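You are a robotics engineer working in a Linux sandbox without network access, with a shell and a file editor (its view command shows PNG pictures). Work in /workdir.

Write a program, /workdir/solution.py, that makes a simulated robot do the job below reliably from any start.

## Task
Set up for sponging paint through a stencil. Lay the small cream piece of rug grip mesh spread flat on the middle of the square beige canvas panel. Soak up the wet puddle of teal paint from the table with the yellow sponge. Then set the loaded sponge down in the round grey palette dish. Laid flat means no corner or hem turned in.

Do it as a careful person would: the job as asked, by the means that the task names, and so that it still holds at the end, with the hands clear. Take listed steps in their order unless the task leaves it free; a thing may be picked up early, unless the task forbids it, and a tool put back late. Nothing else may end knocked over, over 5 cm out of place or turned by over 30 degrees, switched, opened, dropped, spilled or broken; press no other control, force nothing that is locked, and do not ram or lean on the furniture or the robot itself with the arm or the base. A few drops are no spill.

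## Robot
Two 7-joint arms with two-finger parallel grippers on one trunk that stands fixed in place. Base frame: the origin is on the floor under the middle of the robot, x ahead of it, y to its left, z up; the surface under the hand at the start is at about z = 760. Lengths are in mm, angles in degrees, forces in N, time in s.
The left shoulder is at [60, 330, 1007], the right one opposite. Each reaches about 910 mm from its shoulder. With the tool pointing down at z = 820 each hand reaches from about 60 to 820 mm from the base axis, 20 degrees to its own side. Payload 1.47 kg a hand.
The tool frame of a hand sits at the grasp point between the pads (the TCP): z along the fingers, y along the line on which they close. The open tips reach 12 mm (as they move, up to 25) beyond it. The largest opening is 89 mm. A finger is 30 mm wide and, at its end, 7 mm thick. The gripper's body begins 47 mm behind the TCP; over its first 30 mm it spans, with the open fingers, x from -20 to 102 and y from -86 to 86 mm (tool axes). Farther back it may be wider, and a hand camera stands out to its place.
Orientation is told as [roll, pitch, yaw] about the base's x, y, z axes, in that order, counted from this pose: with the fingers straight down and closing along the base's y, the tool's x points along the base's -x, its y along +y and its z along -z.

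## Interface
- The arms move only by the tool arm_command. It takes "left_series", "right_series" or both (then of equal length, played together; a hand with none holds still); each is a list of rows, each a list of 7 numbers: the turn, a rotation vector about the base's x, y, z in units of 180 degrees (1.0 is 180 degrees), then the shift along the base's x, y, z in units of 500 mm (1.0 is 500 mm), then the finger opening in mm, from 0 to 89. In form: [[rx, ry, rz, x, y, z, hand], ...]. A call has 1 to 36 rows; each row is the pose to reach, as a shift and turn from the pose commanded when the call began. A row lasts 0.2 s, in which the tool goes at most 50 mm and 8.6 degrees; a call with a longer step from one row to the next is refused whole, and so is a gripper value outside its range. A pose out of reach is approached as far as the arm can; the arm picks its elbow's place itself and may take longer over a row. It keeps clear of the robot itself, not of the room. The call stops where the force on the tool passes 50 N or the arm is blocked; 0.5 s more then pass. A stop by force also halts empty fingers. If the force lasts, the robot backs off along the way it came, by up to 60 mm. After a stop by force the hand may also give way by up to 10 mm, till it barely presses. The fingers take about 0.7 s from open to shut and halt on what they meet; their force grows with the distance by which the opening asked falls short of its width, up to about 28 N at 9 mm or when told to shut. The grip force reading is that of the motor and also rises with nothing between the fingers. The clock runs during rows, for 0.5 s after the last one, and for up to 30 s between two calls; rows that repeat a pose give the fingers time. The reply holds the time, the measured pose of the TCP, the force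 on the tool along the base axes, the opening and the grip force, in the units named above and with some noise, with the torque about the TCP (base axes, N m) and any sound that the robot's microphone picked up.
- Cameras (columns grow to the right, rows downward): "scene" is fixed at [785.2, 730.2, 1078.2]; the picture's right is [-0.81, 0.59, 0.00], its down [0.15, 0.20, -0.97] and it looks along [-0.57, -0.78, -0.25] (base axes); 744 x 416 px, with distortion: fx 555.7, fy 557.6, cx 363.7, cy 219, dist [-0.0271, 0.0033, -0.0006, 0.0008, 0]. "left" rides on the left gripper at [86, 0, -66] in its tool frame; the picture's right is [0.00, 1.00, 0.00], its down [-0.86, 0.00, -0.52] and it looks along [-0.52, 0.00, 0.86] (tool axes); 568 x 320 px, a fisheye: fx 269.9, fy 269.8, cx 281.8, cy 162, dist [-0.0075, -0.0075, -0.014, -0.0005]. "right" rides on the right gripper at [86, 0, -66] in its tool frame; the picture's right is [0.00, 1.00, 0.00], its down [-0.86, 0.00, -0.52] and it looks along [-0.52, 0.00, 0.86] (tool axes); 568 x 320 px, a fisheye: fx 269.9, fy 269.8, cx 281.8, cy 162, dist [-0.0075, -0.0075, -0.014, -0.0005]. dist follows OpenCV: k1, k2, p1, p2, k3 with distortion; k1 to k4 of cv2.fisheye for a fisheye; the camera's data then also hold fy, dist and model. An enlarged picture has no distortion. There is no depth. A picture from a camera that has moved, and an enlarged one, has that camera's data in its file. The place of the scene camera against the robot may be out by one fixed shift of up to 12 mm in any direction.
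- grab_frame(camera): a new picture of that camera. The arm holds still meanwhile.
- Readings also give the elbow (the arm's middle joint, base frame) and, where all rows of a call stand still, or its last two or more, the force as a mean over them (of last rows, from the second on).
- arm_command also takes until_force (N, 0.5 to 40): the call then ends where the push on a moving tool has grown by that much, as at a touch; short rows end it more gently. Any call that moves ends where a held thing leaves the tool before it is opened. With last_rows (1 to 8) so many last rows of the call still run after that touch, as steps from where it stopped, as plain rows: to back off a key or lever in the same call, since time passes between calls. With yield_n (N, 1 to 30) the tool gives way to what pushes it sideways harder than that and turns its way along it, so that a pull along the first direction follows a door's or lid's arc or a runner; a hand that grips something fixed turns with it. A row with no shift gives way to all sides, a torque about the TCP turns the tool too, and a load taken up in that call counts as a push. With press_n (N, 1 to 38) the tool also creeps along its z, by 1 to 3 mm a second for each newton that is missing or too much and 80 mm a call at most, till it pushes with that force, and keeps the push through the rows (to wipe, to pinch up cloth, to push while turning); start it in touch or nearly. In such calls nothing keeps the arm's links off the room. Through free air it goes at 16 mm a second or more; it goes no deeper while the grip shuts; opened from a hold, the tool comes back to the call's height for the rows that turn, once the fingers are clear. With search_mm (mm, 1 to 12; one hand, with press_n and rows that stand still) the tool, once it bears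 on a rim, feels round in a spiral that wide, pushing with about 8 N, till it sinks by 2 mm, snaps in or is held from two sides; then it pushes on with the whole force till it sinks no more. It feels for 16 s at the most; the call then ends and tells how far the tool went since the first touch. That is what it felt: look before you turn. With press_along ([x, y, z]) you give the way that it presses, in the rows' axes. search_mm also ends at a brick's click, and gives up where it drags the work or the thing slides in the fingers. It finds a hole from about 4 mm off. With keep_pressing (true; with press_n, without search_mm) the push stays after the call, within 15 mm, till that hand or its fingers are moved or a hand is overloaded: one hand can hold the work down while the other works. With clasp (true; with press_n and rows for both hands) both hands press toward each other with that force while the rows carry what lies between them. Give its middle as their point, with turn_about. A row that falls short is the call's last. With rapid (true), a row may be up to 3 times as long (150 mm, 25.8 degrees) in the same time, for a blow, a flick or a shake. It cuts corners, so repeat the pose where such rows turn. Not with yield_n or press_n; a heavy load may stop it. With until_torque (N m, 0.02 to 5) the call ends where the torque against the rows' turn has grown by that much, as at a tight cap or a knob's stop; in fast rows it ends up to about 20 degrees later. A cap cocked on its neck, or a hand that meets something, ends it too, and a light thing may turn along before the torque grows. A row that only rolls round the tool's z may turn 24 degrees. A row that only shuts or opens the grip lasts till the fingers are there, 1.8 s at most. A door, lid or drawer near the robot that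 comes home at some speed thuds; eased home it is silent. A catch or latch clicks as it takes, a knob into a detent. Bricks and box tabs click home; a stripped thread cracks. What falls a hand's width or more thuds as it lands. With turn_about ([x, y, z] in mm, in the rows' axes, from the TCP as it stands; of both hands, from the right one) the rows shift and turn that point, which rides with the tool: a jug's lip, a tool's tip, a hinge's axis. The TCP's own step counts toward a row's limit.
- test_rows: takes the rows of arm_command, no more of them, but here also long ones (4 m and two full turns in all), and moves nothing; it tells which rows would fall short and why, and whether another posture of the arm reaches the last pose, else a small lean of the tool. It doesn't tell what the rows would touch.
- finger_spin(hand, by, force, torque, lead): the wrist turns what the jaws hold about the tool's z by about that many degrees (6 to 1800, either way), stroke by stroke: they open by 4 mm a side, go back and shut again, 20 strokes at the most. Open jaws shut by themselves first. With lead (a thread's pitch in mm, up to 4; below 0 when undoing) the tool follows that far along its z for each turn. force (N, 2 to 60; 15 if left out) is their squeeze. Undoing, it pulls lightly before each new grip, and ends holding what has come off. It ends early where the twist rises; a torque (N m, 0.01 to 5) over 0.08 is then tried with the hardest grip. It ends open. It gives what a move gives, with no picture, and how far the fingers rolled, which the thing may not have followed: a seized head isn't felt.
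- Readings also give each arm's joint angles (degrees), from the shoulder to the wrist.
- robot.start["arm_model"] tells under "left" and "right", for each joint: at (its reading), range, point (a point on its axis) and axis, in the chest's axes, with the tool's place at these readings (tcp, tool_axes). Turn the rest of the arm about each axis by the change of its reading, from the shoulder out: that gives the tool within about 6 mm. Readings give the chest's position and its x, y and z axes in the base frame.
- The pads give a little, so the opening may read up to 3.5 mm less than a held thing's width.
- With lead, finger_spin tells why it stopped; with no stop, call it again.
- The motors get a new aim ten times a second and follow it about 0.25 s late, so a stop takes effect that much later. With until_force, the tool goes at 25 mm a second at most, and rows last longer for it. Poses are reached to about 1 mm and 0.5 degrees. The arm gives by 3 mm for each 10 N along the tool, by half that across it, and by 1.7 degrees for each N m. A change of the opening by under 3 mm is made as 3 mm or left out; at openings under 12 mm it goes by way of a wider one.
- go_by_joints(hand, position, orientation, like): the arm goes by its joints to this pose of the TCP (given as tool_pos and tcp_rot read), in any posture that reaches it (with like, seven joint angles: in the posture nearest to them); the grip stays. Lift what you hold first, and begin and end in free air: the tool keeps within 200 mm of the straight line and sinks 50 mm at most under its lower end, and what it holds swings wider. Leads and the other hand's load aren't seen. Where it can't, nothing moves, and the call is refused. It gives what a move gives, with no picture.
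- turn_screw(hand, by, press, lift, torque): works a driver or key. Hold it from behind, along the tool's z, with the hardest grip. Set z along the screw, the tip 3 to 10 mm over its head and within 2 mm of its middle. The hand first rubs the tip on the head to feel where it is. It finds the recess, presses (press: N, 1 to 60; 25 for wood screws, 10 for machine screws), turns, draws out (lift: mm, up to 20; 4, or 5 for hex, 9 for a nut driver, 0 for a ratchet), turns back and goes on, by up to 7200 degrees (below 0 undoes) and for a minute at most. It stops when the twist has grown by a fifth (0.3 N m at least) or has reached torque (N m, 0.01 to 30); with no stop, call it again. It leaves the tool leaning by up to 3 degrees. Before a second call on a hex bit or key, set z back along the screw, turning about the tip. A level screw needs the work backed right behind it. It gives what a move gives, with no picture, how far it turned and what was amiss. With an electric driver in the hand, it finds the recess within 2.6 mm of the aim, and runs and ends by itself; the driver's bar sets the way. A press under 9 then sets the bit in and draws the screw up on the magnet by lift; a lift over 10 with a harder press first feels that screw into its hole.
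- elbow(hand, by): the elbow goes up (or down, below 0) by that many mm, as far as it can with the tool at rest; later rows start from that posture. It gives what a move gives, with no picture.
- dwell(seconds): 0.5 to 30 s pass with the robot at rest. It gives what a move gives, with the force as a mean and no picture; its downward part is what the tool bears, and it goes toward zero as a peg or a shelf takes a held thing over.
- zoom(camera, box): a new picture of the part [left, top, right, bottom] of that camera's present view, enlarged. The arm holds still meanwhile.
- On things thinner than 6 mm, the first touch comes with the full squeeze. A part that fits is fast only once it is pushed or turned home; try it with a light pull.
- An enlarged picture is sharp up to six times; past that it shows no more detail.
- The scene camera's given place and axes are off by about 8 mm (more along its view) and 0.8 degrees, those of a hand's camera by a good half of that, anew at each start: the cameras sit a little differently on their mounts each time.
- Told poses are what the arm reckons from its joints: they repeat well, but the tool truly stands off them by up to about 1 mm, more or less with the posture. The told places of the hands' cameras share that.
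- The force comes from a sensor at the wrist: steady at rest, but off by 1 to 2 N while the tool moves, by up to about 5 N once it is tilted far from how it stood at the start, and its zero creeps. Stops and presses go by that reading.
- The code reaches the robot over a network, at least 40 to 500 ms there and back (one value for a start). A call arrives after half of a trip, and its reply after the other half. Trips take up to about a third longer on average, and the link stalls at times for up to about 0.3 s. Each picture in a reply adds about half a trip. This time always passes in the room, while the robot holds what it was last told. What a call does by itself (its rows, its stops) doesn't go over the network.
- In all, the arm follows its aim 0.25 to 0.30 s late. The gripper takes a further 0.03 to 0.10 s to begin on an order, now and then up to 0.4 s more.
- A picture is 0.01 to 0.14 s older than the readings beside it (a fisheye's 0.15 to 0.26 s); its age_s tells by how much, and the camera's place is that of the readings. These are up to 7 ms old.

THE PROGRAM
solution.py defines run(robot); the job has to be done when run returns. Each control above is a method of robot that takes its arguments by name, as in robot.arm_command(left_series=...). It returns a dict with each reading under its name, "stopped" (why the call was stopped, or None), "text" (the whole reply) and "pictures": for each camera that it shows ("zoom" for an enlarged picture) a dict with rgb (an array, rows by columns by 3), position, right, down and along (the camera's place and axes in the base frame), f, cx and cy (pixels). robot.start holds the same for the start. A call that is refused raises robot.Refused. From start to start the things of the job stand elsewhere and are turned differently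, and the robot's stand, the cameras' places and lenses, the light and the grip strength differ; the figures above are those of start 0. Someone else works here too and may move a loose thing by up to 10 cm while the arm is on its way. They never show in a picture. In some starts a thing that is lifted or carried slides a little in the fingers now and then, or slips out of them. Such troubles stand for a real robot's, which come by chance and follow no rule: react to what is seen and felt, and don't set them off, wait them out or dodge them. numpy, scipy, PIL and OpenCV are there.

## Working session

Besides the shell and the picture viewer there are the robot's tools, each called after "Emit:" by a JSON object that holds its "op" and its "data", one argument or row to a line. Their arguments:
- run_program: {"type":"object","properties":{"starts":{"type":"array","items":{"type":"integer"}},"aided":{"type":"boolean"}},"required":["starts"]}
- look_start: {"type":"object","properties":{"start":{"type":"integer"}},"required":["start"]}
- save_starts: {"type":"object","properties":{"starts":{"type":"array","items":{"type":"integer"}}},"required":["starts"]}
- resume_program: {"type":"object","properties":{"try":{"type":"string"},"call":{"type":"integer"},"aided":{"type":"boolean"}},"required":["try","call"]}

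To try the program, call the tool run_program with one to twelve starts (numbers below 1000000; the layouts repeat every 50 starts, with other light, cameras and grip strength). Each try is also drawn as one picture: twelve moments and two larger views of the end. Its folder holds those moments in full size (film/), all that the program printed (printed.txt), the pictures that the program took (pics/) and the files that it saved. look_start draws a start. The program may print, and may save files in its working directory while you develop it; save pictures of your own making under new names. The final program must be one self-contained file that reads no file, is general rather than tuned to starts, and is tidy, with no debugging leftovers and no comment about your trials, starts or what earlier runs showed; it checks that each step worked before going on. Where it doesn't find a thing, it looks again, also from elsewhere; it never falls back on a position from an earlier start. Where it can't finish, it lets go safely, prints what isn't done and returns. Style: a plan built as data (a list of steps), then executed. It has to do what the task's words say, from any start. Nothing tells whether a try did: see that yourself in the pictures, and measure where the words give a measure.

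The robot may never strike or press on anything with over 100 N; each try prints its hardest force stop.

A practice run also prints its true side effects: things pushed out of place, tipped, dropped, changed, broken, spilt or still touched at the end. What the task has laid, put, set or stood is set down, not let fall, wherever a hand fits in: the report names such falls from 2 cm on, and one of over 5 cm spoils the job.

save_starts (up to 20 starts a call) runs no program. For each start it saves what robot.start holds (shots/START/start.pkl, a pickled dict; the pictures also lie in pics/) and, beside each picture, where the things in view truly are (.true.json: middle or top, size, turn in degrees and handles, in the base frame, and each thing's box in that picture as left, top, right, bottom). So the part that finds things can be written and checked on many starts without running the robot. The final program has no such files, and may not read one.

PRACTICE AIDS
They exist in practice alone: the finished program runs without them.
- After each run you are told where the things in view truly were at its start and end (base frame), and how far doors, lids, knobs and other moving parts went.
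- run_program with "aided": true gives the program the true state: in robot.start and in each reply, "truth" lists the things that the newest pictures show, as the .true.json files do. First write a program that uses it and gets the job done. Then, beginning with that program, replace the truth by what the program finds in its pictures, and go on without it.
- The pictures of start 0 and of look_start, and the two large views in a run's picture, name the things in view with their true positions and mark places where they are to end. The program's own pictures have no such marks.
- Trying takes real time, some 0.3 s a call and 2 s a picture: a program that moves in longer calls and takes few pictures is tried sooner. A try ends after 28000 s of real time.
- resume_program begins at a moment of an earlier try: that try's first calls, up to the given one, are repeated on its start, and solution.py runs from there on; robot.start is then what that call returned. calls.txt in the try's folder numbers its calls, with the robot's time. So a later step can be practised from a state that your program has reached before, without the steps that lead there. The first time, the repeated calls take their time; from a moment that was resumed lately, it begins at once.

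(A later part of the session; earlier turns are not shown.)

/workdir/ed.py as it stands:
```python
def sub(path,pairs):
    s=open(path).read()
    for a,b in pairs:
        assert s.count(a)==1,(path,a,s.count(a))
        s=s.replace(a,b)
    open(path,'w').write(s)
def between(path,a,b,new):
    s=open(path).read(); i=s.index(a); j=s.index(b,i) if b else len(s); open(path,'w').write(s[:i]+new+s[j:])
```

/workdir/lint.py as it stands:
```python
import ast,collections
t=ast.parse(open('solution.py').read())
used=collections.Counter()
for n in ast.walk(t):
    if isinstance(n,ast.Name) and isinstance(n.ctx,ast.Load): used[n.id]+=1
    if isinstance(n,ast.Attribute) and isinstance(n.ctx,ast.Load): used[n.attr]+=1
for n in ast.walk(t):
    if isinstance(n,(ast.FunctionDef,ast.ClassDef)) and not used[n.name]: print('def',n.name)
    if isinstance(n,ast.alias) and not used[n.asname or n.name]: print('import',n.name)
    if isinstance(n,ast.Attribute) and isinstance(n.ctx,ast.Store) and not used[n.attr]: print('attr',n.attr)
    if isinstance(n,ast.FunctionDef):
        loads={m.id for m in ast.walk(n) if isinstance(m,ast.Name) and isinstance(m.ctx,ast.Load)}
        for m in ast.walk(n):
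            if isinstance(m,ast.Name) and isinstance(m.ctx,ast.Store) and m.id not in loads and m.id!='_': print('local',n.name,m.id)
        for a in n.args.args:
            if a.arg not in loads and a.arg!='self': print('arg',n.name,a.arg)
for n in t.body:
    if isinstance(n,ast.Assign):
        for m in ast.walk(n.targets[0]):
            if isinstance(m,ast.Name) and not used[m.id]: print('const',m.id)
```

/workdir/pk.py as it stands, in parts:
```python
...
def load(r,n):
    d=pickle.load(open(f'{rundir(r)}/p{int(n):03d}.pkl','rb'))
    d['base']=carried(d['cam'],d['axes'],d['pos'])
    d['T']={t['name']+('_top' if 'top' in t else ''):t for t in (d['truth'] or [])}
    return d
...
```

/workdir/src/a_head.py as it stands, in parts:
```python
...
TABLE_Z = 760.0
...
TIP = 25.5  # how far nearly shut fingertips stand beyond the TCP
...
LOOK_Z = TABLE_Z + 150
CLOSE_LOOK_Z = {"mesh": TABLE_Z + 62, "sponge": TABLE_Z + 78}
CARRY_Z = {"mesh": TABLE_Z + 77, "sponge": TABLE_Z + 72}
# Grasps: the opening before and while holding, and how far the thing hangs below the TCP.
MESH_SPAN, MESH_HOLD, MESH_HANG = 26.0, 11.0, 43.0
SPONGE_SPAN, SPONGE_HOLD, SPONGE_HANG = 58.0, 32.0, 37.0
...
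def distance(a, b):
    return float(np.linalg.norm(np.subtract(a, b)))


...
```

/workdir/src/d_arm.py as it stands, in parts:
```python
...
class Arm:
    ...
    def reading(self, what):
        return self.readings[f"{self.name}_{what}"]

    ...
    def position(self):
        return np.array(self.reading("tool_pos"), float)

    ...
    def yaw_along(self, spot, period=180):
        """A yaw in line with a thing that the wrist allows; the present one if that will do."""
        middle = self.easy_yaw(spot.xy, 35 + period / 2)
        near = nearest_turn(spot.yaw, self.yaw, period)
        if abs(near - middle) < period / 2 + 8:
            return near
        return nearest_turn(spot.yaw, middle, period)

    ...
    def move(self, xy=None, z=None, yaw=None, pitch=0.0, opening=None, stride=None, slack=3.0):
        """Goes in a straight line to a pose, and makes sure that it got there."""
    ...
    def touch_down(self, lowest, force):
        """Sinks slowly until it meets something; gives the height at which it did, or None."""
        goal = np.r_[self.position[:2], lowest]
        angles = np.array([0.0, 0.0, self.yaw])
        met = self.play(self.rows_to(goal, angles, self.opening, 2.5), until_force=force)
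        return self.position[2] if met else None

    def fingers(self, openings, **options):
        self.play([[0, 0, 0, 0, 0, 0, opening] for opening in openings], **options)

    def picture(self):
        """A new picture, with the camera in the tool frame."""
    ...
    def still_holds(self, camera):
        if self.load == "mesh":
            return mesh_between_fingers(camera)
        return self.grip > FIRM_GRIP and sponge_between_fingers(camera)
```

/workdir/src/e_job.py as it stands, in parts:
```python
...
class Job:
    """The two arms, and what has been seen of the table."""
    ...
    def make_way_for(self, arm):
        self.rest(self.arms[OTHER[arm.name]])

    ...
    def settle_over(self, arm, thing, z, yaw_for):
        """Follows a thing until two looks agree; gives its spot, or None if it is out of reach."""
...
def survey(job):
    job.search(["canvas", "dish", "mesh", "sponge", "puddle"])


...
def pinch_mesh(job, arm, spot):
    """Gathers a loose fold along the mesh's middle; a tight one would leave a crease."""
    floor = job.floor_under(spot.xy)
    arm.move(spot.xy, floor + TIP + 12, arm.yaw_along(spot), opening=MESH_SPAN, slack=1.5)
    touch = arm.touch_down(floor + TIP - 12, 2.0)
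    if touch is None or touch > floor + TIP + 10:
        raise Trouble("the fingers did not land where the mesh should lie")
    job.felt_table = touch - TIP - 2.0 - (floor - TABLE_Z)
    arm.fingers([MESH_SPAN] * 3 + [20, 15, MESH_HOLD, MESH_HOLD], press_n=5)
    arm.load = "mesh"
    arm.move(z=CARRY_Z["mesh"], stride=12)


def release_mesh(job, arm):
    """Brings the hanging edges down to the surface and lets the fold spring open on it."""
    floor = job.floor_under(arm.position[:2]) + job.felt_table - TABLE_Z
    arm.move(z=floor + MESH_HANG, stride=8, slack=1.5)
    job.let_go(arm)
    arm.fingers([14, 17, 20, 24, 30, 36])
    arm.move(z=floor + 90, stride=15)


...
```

View /workdir/v/u.png

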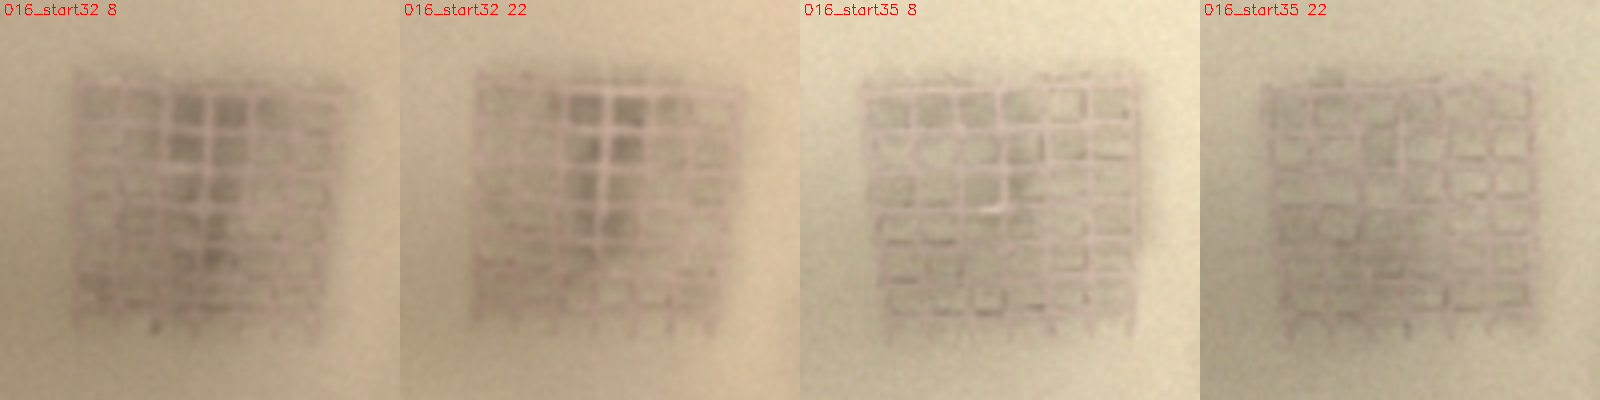

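```bash
cd /workdir && cat > g6.py <<'E'
import glob,re,pickle,numpy as np
for D in sorted(glob.glob('runs/0*_*')):
    try: L=open(D+'/log.txt').read().splitlines()
    except: L=open(D+'/printed.txt').read().splitlines()
    M=[l for l in L if ' gap ' in l and ' j7 ' in l]
    for i,l in enumerate(M):
        if 'press_n' in l:
            t=lambda l: float(l.split()[0]); g=lambda l:l.split(' gap ')[1].split()[0]
            lat=min(t(b)-t(a) for a,b in zip(M,M[1:]))
            top=[]
            for p in sorted(glob.glob(D+'/p0*.pkl')):
                d=pickle.load(open(p,'rb'))
                for x in d.get('truth') or []:
                    if x['name']=='rug grip mesh': top.append(x['top_z'])
            print(D[5:],'dur %.1f'%(t(l)-t(M[i-1])),'mincall %.1f'%lat,'gap',g(M[i-1]),g(l),g(M[i+1]),g(M[i+2]),'gf',l.split(' gf ')[1].split()[0],l[l.index('F['):l.index(' gap')],'top',top[-1:] )
E
python3 g6.py; ls runs/003_start0 runs/005_start0; head -c 1500 runs/016_start32/calls.txt
```

```text
011_start0 dur 2.2 mincall 0.8 gap 26.0 10.8 10.8 10.8 gf 0.3 F[-0.8, -0.8, 5.4] top [765.0]
011_start1 dur 3.0 mincall 0.8 gap 26.0 10.8 10.4 10.4 gf 0.3 F[-0.3, 0.1, 4.7] top [765.0]
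011_start2 dur 2.3 mincall 0.9 gap 25.5 9.2 9.2 9.2 gf 0.6 F[-0.2, 0.0, 4.3] top [765.0]
011_start3 dur 2.7 mincall 0.9 gap 26.0 9.9 9.7 9.7 gf 0.7 F[-0.3, -0.7, 6.4] top [765.0]
012_start10 dur 2.7 mincall 0.8 gap 25.8 9.5 9.5 9.5 gf 0.2 F[-1.1, -1.1, 6.3] top [765.0]
012_start11 dur 2.4 mincall 1.0 gap 25.5 10.7 10.4 10.4 gf 1.0 F[-0.1, -0.8, 4.7] top [765.0]
012_start12 dur 2.2 mincall 0.8 gap 25.6 9.9 9.6 9.6 gf 0.4 F[-0.6, -0.4, 4.9] top [765.0]
012_start13 dur 2.4 mincall 1.1 gap 25.6 10.8 10.4 10.4 gf 0.8 F[-0.3, -1.2, 4.9] top [765.0]
012_start4 dur 2.2 mincall 0.8 gap 25.8 9.1 9.1 9.1 gf 1.0 F[0.2, -0.4, 4.9] top [765.0]
012_start5 dur 2.5 mincall 1.0 gap 26.0 10.5 10.0 10.0 gf 1.0 F[-0.4, -0.2, 4.6] top [765.0]
012_start6 dur 2.6 mincall 0.8 gap 25.9 10.9 10.2 10.2 gf 0.5 F[0.1, 0.0, 5.3] top [765.0]
012_start7 dur 2.4 mincall 0.9 gap 26.0 10.8 10.8 10.8 gf 0.2 F[0.2, -0.1, 4.3] top [765.0]
012_start8 dur 2.9 mincall 1.0 gap 26.0 9.7 9.2 9.2 gf 0.8 F[-0.1, -0.5, 5.0] top [765.0]
012_start9 dur 2.2 mincall 0.8 gap 26.1 11.3 10.9 10.9 gf 0.4 F[-0.9, -0.2, 5.4] top [765.0]
013_start14 dur 2.6 mincall 0.9 gap 26.1 10.4 10.4 10.4 gf 0.5 F[0.4, -0.5, 4.3] top []
013_start15 dur 2.2 mincall 0.8 gap 26.0 10.8 10.3 10.3 gf 0.3 F[-0.6, -1.1, 5.3] top []
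013_start16 dur 7.3 mincall 1.1 gap 25.5 10.5 10.5 10.5 gf 0.2 F[-0.4, -0.7, 5.1] top []
013_start17 dur 2.6 mincall 0.7 gap 25.8 11.2 11.2 11.2 gf 1.0 F[0.0, 0.2, 4.3] top []
013_start18 dur 2.6 mincall 0.7 gap 26.1 10.1 10.1 10.1 gf 0.8 F[0.0, -0.7, 5.0] top []
013_start19 dur 2.7 mincall 1.0 gap 26.0 10.8 10.4 10.4 gf 0.2 F[-0.5, -0.3, 4.5] top []
013_start20 dur 2.2 mincall 0.8 gap 26.1 10.7 10.7 10.7 gf 0.8 F[0.2, -0.1, 4.7] top []
013_start21 dur 2.6 mincall 1.1 gap 25.9 10.7 10.4 10.4 gf 0.5 F[0.0, -0.1, 4.7] top []
014_start22 dur 2.2 mincall 0.8 gap 26.0 10.8 10.8 10.8 gf 0.5 F[-0.1, 0.5, 4.5] top [765.0]
014_start22 dur 2.2 mincall 0.8 gap 25.6 10.8 10.4 10.4 gf 1.2 F[0.1, -0.6, 4.5] top [765.0]
014_start23 dur 2.3 mincall 0.9 gap 25.6 10.4 10.4 10.4 gf 0.8 F[-0.2, 0.1, 5.5] top [765.0]
014_start24 dur 2.3 mincall 0.8 gap 25.9 9.1 9.1 9.1 gf 0.1 F[-0.6, -1.0, 5.7] top [765.0]
014_start24 dur 2.7 mincall 0.8 gap 25.7 9.6 9.1 9.1 gf 0.8 F[-0.1, 0.7, 4.8] top [765.0]
014_start25 dur 2.8 mincall 0.9 gap 26.0 11.1 11.1 11.1 gf 0.6 F[0.0, -1.5, 5.1] top [765.0]
014_start25 dur 2.6 mincall 0.9 gap 26.0 10.7 10.5 10.5 gf 1.2 F[-0.2, 0.0, 5.1] top [765.0]
014_start26 dur 2.7 mincall 0.9 gap 26.1 10.9 10.9 10.9 gf 0.6 F[-0.4, -0.5, 4.8] top [765.0]
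014_start26 dur 2.7 mincall 0.9 gap 26.4 10.9 10.6 10.6 gf 0.4 F[-2.7, 1.0, 8.1] top [765.0]
014_start27 dur 2.6 mincall 0.9 gap 26.0 10.8 10.4 10.4 gf 0.5 F[-0.3, -0.4, 5.3] top [765.0]
014_start28 dur 7.0 mincall 0.8 gap 25.6 10.3 10.3 10.3 gf 0.3 F[0.1, -0.5, 4.6] top [765.0]
014_start28 dur 9.9 mincall 0.8 gap 25.9 9.6 9.6 9.6 gf 0.1 F[-0.3, 0.0, 4.1] top [765.0]
014_start29 dur 2.7 mincall 0.8 gap 25.5 10.3 10.3 10.3 gf 0.2 F[-0.2, -0.4, 5.8] top [761.0]
015_start24 dur 2.6 mincall 0.8 gap 25.9 9.1 9.1 9.1 gf 0.5 F[-0.6, -1.4, 5.9] top [765.0]
015_start26 dur 2.3 mincall 0.9 gap 26.1 11.2 10.9 10.9 gf 1.2 F[0.1, -0.6, 4.9] top [765.0]
015_start26 dur 2.7 mincall 0.9 gap 25.7 11.2 10.9 10.9 gf 1.1 F[-0.2, -0.5, 4.0] top [765.0]
015_start27 dur 7.1 mincall 0.9 gap 26.0 10.4 10.4 10.4 gf 0.1 F[0.0, -0.1, 5.3] top [765.0]
015_start28 dur 7.1 mincall 0.8 gap 25.6 10.8 10.3 10.3 gf 0.6 F[0.0, -0.5, 4.6] top [765.0]
016_start30 dur 2.4 mincall 1.0 gap 26.0 11.2 10.9 10.9 gf 0.4 F[-0.2, -0.4, 4.7] top []
016_start31 dur 2.4 mincall 0.9 gap 26.0 9.7 9.7 9.7 gf 0.2 F[0.2, -0.3, 4.9] top []
016_start32 dur 8.0 mincall 1.1 gap 26.0 7.5 7.3 7.3 gf 0.7 F[0.6, -0.4, 4.2] top []
016_start33 dur 2.2 mincall 0.8 gap 26.0 10.0 9.6 9.6 gf 0.6 F[-0.3, -0.3, 4.4] top []
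016_start34 dur 2.4 mincall 1.0 gap 26.0 10.8 10.8 10.8 gf 0.2 F[0.2, -0.5, 4.8] top []
016_start35 dur 2.5 mincall 0.8 gap 25.6 9.3 9.6 9.6 gf 0.1 F[0.2, 0.2, 5.1] top []
016_start36 dur 2.4 mincall 0.9 gap 25.6 10.0 9.6 9.6 gf 0.5 F[0.1, -0.4, 4.9] top []
016_start37 dur 2.6 mincall 0.8 gap 26.0 10.7 10.7 10.7 gf 0.4 F[-0.2, -0.2, 5.1] top []
016_start38 dur 2.5 mincall 0.9 gap 25.8 11.2 11.2 11.2 gf 0.2 F[-0.6, -0.7, 5.6] top []
016_start39 dur 2.9 mincall 1.2 gap 25.5 11.2 10.8 10.8 gf 0.7 F[-0.8, -0.3, 5.4] top []
runs/003_start0:
a0.png
a1.png
a2.png
a3.png
a4.png
a5.png
a6.png
a7.png
a8.png
a9.png
calls.txt
film
film.png
pics
printed.txt
solution.py

runs/005_start0:
a0.png
a1.png
a2.png
a3.png
a4.png
a5.png
a6.png
a7.png
a8.png
a9.png
b0.png
b1.png
calls.txt
film
film.png
pics
printed.txt
solution.py
1 1.6 s arm_command
2 2.0 s grab_frame
3 3.6 s arm_command
4 4.0 s grab_frame
5 9.5 s arm_command
6 13.4 s arm_command
7 13.9 s grab_frame
8 16.2 s arm_command
9 16.6 s grab_frame
10 19.6 s arm_command
11 21.7 s arm_command
12 29.7 s arm_command
13 31.7 s arm_command
14 32.9 s arm_command
15 33.2 s grab_frame
16 35.5 s arm_command
17 38.4 s arm_command
18 40.5 s arm_command
19 41.6 s arm_command
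20 42.0 s grab_frame
21 43.8 s arm_command
22 46.0 s arm_command
23 48.5 s arm_command
24 50.2 s arm_command
25 51.4 s arm_command
26 53.1 s arm_command
27 53.5 s grab_frame
28 54.2 s grab_frame
29 57.3 s arm_command
30 61.0 s arm_command
31 61.5 s grab_frame
32 63.1 s arm_command
33 63.6 s grab_frame
34 65.3 s arm_command
35 67.0 s arm_command
36 69.4 s arm_command
37 71.0 s arm_command
38 71.5 s grab_frame
39 74.9 s arm_command
40 75.3 s grab_frame
41 78.0 s arm_command
42 78.3 s grab_frame
43 80.4 s arm_command
44 82.0 s arm_command
45 84.3 s arm_command
46 86.2 s arm_command
47 88.4 s arm_command
48 91.7 s arm_command
49 93.4 s arm_command
50 96.6 s arm_command
51 98.1 s arm_command
52 102.3 s arm_command
53 104.0 s arm_command
54 108.1 s arm_command
55 109.6 s arm_command
56 113.7 s arm_command
57 116.5 s arm_command
58 118.2 s arm_command
59 120.1 s arm_command
60 120.5 s grab_frame
61 123.5 s arm_command
62 123.9 s grab_frame
63 125.2 s arm_command
64 125.6 s grab_frame
65 128.5 s arm_command
66 128.8 s grab_frame
67 131.8 s arm_command
68 132.9 s arm_command
69 133.3 s grab_fr
```

```bash
cd /workdir && cp solution.py sol_dbg_016.py && cat src/a_head.py src/b_camera.py src/c_find.py src/d_arm.py src/e_job.py > solution.py && cat >> solution.py <<'E'


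def run(robot):
    job = Job(robot)
    survey(job)
    arm = job.arms['right']; job.make_way_for(arm)
    def mesh():
        arm.picture()
        m = [t for t in arm.readings['truth'] if t['name'] == 'rug grip mesh']
        return m and (m[0]['centre'], m[0]['top_z'], [c[2] for c in m[0]['own_corners']], round(distance(m[0]['own_corners'][0], m[0]['own_corners'][1]), 1))
    for hold in (17, 15, 14, 13, 12, 12, 9, 7):
        job.settle_over(arm, 'mesh', LOOK_Z, arm.yaw_along)
        spot = job.settle_over(arm, 'mesh', CLOSE_LOOK_Z['mesh'], arm.yaw_along)
        floor = TABLE_Z
        arm.move(spot.xy, floor + TIP + 12, arm.yaw_along(spot), opening=MESH_SPAN, slack=1.5)
        touch = arm.touch_down(floor + TIP - 12, 2.0)
        t = arm.readings['time_s']
        arm.fingers([MESH_SPAN] * 3 + [20] + [hold] * 3, press_n=5)
        print('hold', hold, 'gap', arm.reading('finger_gap'), 'dur', round(arm.readings['time_s'] - t, 1))
        arm.load = 'mesh'
        arm.move(z=CARRY_Z['mesh'], stride=12)
        print('  lifted', mesh(), arm.still_holds(arm.picture()))
        p = arm.position[:2]; y = arm.yaw
        for _ in range(2):
            arm.move(p + [40, -40], yaw=y - 30, stride=42); arm.move(p, yaw=y, stride=42)
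        print('  swung', mesh(), arm.reading('finger_gap'))
        release_mesh(job, arm)
        print('  laid', mesh())
    arm.move(z=LOOK_Z); robot.dwell(seconds=10); print('  later', mesh())
E
```

```text
(no output)
```

Emit:
{"op": "run_program", "data": {
  "starts": [32,33],
  "aided": true
}}

```text
start 32: the program ran to its end; ended at 295 s after 174 calls; force stops 0; side effects: none; picture: runs/017_start32/film.png
truly, at the start (base frame, mm): rug grip mesh middle [495.0, 170.0, 761.0], its own corners [[472.0, 203.0, 761.0], [461.0, 148.0, 761.0], [522.0, 136.0, 761.0], [533.0, 191.0, 761.0]], 100% lying open; canvas face top [475.0, -310.0, 764.0], turned -90.0 degrees; sponge middle [393.0, -102.0, 774.0]; palette top [392.0, 290.0, 764.0], turned 20.0 degrees; canvas panel middle [475.0, -310.0, 762.0], turned -90.0 degrees; brayer roller middle [650.0, -315.0, 775.0], turned to 0.3 degrees (shut 0.0, open 360.0); palette middle [392.0, 290.0, 769.0], turned 20.0 degrees; brayer middle [645.0, -381.0, 771.0], turned 86.0 degrees; gear stamp middle [765.0, -305.0, 773.0], turned -86.0 degrees
truly, at the end (base frame, mm): rug grip mesh middle [494.0, 176.0, 761.0], its own corners [[469.0, 206.0, 761.0], [462.0, 151.0, 761.0], [524.0, 144.0, 761.0], [530.0, 200.0, 761.0]], 100% lying open; canvas face top [475.0, -310.0, 764.0], turned -90.0 degrees; sponge middle [393.0, -102.0, 774.0]; palette top [392.0, 290.0, 764.0], turned 20.0 degrees; palette middle [392.0, 290.0, 769.0], turned 20.0 degrees; journal page middle [799.0, 68.0, 761.0], its own corners [[670.0, 159.0, 761.0], [681.0, -23.0, 761.0], [923.0, -13.0, 761.0], [920.0, 169.0, 761.0]], 100% lying open; craft mat middle [803.0, 60.0, 760.0], its own corners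 [[600.0, 312.0, 760.0], [600.0, -192.0, 760.0], [1006.0, -192.0, 760.0], [1006.0, 312.0, 760.0]], 100% lying open
truly, parts that move: brayer roller turns from 0 (shut) to 360 (open) degrees: 0.3 at the start, 0.3 to 0.3 on the way, 0.3 at the end; white paint flip lid turns from 0 (shut) to 160 (open) degrees: -0 at the start, -0 to -0 on the way, -0 at the end; teal paint flip lid turns from 0 (shut) to 160 (open) degrees: -0 at the start, -0 to -0 on the way, -0 at the end
hold 17 gap 17.2 dur 2.9
  lifted ([495.0, 171.0, 809.0], 819.0, [799.0, 798.0, 800.0, 798.0], 35.7) True
  swung ([495.0, 172.0, 808.0], 819.0, [799.0, 799.0, 799.0, 798.0], 35.7) 17.2
  laid ([492.0, 171.0, 761.0], 761.0, [761.0, 761.0, 761.0, 761.0], 55.7)
hold 15 gap 15.1 dur 2.7
  lifted ([493.0, 171.0, 809.0], 821.0, [799.0, 797.0, 798.0, 802.0], 31.5) True
  swung ([493.0, 171.0, 809.0], 821.0, [797.0, 797.0, 798.0, 801.0], 31.4) 15.1
  laid ([494.0, 171.0, 761.0], 761.0, [761.0, 761.0, 761.0, 761.0], 55.6)
hold 14 gap 13.5 dur 2.7
  lifted ([494.0, 172.0, 809.0], 821.0, [799.0, 798.0, 797.0, 798.0], 29.3) True
  swung ([495.0, 172.0, 808.0], 821.0, [799.0, 797.0, 795.0, 797.0], 26.4) 13.5
  laid ([493.0, 172.0, 761.0], 761.0, [761.0, 761.0, 761.0, 761.0], 55.6)
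hold 13 gap 13.3 dur 7.3
  lifted ([493.0, 172.0, 806.0], 819.0, [794.0, 796.0, 798.0, 794.0], 25.4) True
  swung ([493.0, 172.0, 806.0], 819.0, [793.0, 795.0, 798.0, 794.0], 24.3) 13.3
  laid ([493.0, 172.0, 761.0], 761.0, [761.0, 761.0, 761.0, 761.0], 55.6)
hold 12 gap 12.0 dur 2.8
  lifted ([494.0, 173.0, 808.0], 821.0, [797.0, 796.0, 797.0, 798.0], 22.2) True
  swung ([495.0, 173.0, 809.0], 822.0, [797.0, 796.0, 798.0, 799.0], 22.1) 11.7
  laid ([495.0, 173.0, 761.0], 761.0, [761.0, 761.0, 761.0, 761.0], 55.6)
hold 12 gap 12.0 dur 3.0
  lifted ([496.0, 174.0, 810.0], 823.0, [798.0, 798.0, 799.0, 800.0], 22.2) True
  swung ([495.0, 174.0, 810.0], 823.0, [797.0, 797.0, 798.0, 800.0], 22.2) 12.0
  laid ([496.0, 173.0, 761.0], 761.0, [761.0, 761.0, 761.0, 761.0], 55.4)
hold 9 gap 8.1 dur 2.9
  lifted ([497.0, 175.0, 809.0], 822.0, [796.0, 796.0, 798.0, 797.0], 16.1) True
  swung ([497.0, 175.0, 809.0], 823.0, [796.0, 796.0, 798.0, 797.0], 16.1) 8.1
  laid ([497.0, 175.0, 761.0], 762.0, [761.0, 761.0, 761.0, 761.0], 55.4)
hold 7 gap 6.5 dur 2.7
  lifted ([498.0, 175.0, 809.0], 823.0, [796.0, 797.0, 797.0, 796.0], 17.1) True
  swung ([497.0, 176.0, 809.0], 823.0, [796.0, 797.0, 797.0, 795.0], 15.2) 6.5
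  laid ([494.0, 176.0, 761.0], 763.0, [761.0, 761.0, 761.0, 761.0], 55.4)
  later ([494.0, 176.0, 761.0], 763.0, [761.0, 761.0, 761.0, 761.0], 55.4)

start 33: the program ran to its end; ended at 238 s after 174 calls; force stops 0; side effects: none; picture: runs/017_start33/film.png
truly, at the start (base frame, mm): rug grip mesh middle [495.0, 170.0, 761.0], its own corners [[472.0, 203.0, 761.0], [461.0, 148.0, 761.0], [522.0, 136.0, 761.0], [533.0, 191.0, 761.0]], 100% lying open; canvas face top [475.0, -310.0, 764.0], turned -90.0 degrees; sponge middle [467.0, -190.0, 774.0]; palette top [491.0, 375.0, 764.0], turned 115.0 degrees; canvas panel middle [475.0, -310.0, 762.0], turned -90.0 degrees; brayer roller middle [650.0, -315.0, 775.0], turned to 0.3 degrees (shut 0.0, open 360.0); brayer middle [645.0, -381.0, 771.0], turned 86.0 degrees; palette middle [491.0, 375.0, 769.0], turned 115.0 degrees; gear stamp middle [765.0, -305.0, 773.0], turned -86.0 degrees; clock stamp middle [760.0, -380.0, 773.0], turned -97.0 degrees
truly, at the end (base frame, mm): rug grip mesh middle [498.0, 174.0, 762.0], its own corners [[473.0, 205.0, 761.0], [465.0, 152.0, 761.0], [526.0, 141.0, 761.0], [535.0, 196.0, 761.0]], 100% lying open; canvas face top [475.0, -310.0, 764.0], turned -90.0 degrees; sponge middle [467.0, -190.0, 774.0]; palette top [491.0, 375.0, 764.0], turned 115.0 degrees; palette middle [491.0, 375.0, 769.0], turned 115.0 degrees; journal page middle [799.0, 68.0, 761.0], its own corners [[670.0, 159.0, 761.0], [681.0, -23.0, 761.0], [923.0, -13.0, 761.0], [920.0, 169.0, 761.0]], 100% lying open; craft mat middle [803.0, 60.0, 760.0], its own corners [[600.0, 312.0, 760.0], [600.0, -192.0, 760.0], [1006.0, -192.0, 760.0], [1006.0, 312.0, 760.0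]], 100% lying open
truly, parts that move: brayer roller turns from 0 (shut) to 360 (open) degrees: 0.3 at the start, 0.3 to 0.3 on the way, 0.3 at the end; white paint flip lid turns from 0 (shut) to 160 (open) degrees: -0 at the start, -0 to -0 on the way, -0 at the end; teal paint flip lid turns from 0 (shut) to 160 (open) degrees: -0 at the start, -0 to -0 on the way, -0 at the end
hold 17 gap 16.8 dur 2.3
  lifted ([496.0, 170.0, 810.0], 821.0, [800.0, 799.0, 803.0, 799.0], 34.7) True
  swung ([495.0, 170.0, 809.0], 820.0, [798.0, 799.0, 802.0, 799.0], 37.7) 17.2
  laid ([497.0, 170.0, 761.0], 761.0, [761.0, 761.0, 761.0, 761.0], 55.1)
hold 15 gap 14.4 dur 2.3
  lifted ([497.0, 172.0, 808.0], 820.0, [796.0, 798.0, 799.0, 796.0], 28.7) True
  swung ([497.0, 173.0, 808.0], 820.0, [795.0, 798.0, 798.0, 796.0], 28.8) 14.0
  laid ([495.0, 173.0, 761.0], 761.0, [761.0, 761.0, 761.0, 761.0], 55.1)
hold 14 gap 12.0 dur 2.5
  lifted ([495.0, 173.0, 805.0], 818.0, [793.0, 794.0, 795.0, 794.0], 22.4) True
  swung ([495.0, 172.0, 805.0], 817.0, [792.0, 793.0, 793.0, 793.0], 21.4) 12.0
  laid ([495.0, 173.0, 761.0], 761.0, [761.0, 761.0, 761.0, 761.0], 56.1)
hold 13 gap 11.6 dur 2.5
  lifted ([496.0, 173.0, 808.0], 821.0, [795.0, 796.0, 798.0, 797.0], 21.4) True
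  swung ([495.0, 173.0, 808.0], 821.0, [796.0, 797.0, 797.0, 797.0], 19.4) 11.2
  laid ([495.0, 173.0, 761.0], 761.0, [761.0, 761.0, 761.0, 761.0], 56.1)
hold 12 gap 8.8 dur 2.4
  lifted ([496.0, 172.0, 808.0], 822.0, [794.0, 798.0, 798.0, 795.0], 18.9) True
  swung ([495.0, 172.0, 808.0], 822.0, [795.0, 798.0, 798.0, 795.0], 17.5) 8.8
  laid ([495.0, 173.0, 761.0], 761.0, [761.0, 761.0, 761.0, 761.0], 55.3)
hold 12 gap 10.0 dur 2.3
  lifted ([496.0, 173.0, 808.0], 821.0, [795.0, 797.0, 797.0, 794.0], 21.5) True
  swung ([496.0, 174.0, 807.0], 821.0, [794.0, 797.0, 796.0, 794.0], 19.6) 9.6
  laid ([495.0, 174.0, 761.0], 761.0, [761.0, 761.0, 761.0, 761.0], 54.9)
hold 9 gap 8.0 dur 2.5
  lifted ([495.0, 175.0, 808.0], 822.0, [797.0, 797.0, 796.0, 796.0], 18.2) True
  swung ([495.0, 175.0, 808.0], 822.0, [797.0, 797.0, 796.0, 795.0], 17.1) 8.0
  laid ([491.0, 175.0, 761.0], 762.0, [761.0, 761.0, 761.0, 761.0], 54.9)
hold 7 gap 4.8 dur 2.6
  lifted ([492.0, 175.0, 809.0], 823.0, [795.0, 797.0, 798.0, 797.0], 13.3) True
  swung ([492.0, 175.0, 809.0], 824.0, [796.0, 797.0, 798.0, 797.0], 11.2) 4.4
  laid ([498.0, 174.0, 762.0], 768.0, [761.0, 761.0, 761.0, 761.0], 53.6)
  later ([498.0, 174.0, 762.0], 768.0, [761.0, 761.0, 761.0, 761.0], 53.6)
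```

```bash
cd /workdir && cat > e11.py <<'E'
from ed import *
sub('src/a_head.py',[("26.0, 11.0, 43.0","26.0, 13.0, 43.0")])
sub('src/e_job.py',[("[MESH_SPAN] * 3 + [20, 15, MESH_HOLD, MESH_HOLD]","[MESH_SPAN] * 3 + [20] + [MESH_HOLD] * 3"),
("arm.fingers([14, 17, 20, 24, 30, 36])","arm.fingers([17, 20, 24, 30, 36])")])
E
python3 e11.py && sh build.sh && python3 lint.py && ls runs/016_start32/pics | head -8; cat runs/016_start32/pics/*_right.json | head -c 700; md5sum solution.py
```

```text
def __init__
def __init__
def __init__
000_left.json
000_left.png
000_right.json
000_right.png
000_scene.json
000_scene.png
002_left.json
002_left.png
{"position": [322.9, -215.6, 1088.8], "right": [-0.0, 1.0, -0.0004], "down": [0.8556, 0.0002, 0.5176], "along": [0.5176, -0.0003, -0.8556], "f": 269.9, "cx": 281.8, "cy": 162.0, "fy": 269.8, "dist": [-0.0075, -0.0075, -0.014, -0.0005], "model": "fisheye", "age_s": 0.23}{"position": [299.9, -226.8, 1164.8], "right": [0.0414, 0.9991, 0.0009], "down": [0.9257, -0.0387, 0.3764], "along": [0.3761, -0.0147, -0.9265], "f": 269.9, "cx": 281.8, "cy": 162.0, "fy": 269.8, "dist": [-0.0075, -0.0075, -0.014, -0.0005], "model": "fisheye", "age_s": 0.216}{"position": [410.6, 185.9, 977.2], "right": [0.1928, 0.9812, -0.0017], "down": [0.8394, -0.164, 0.5182], "along": [0.5082, -0.1014, -0.8552], "f": 269.9,188080d593e1aa99343ebccccee84be4  solution.py
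```

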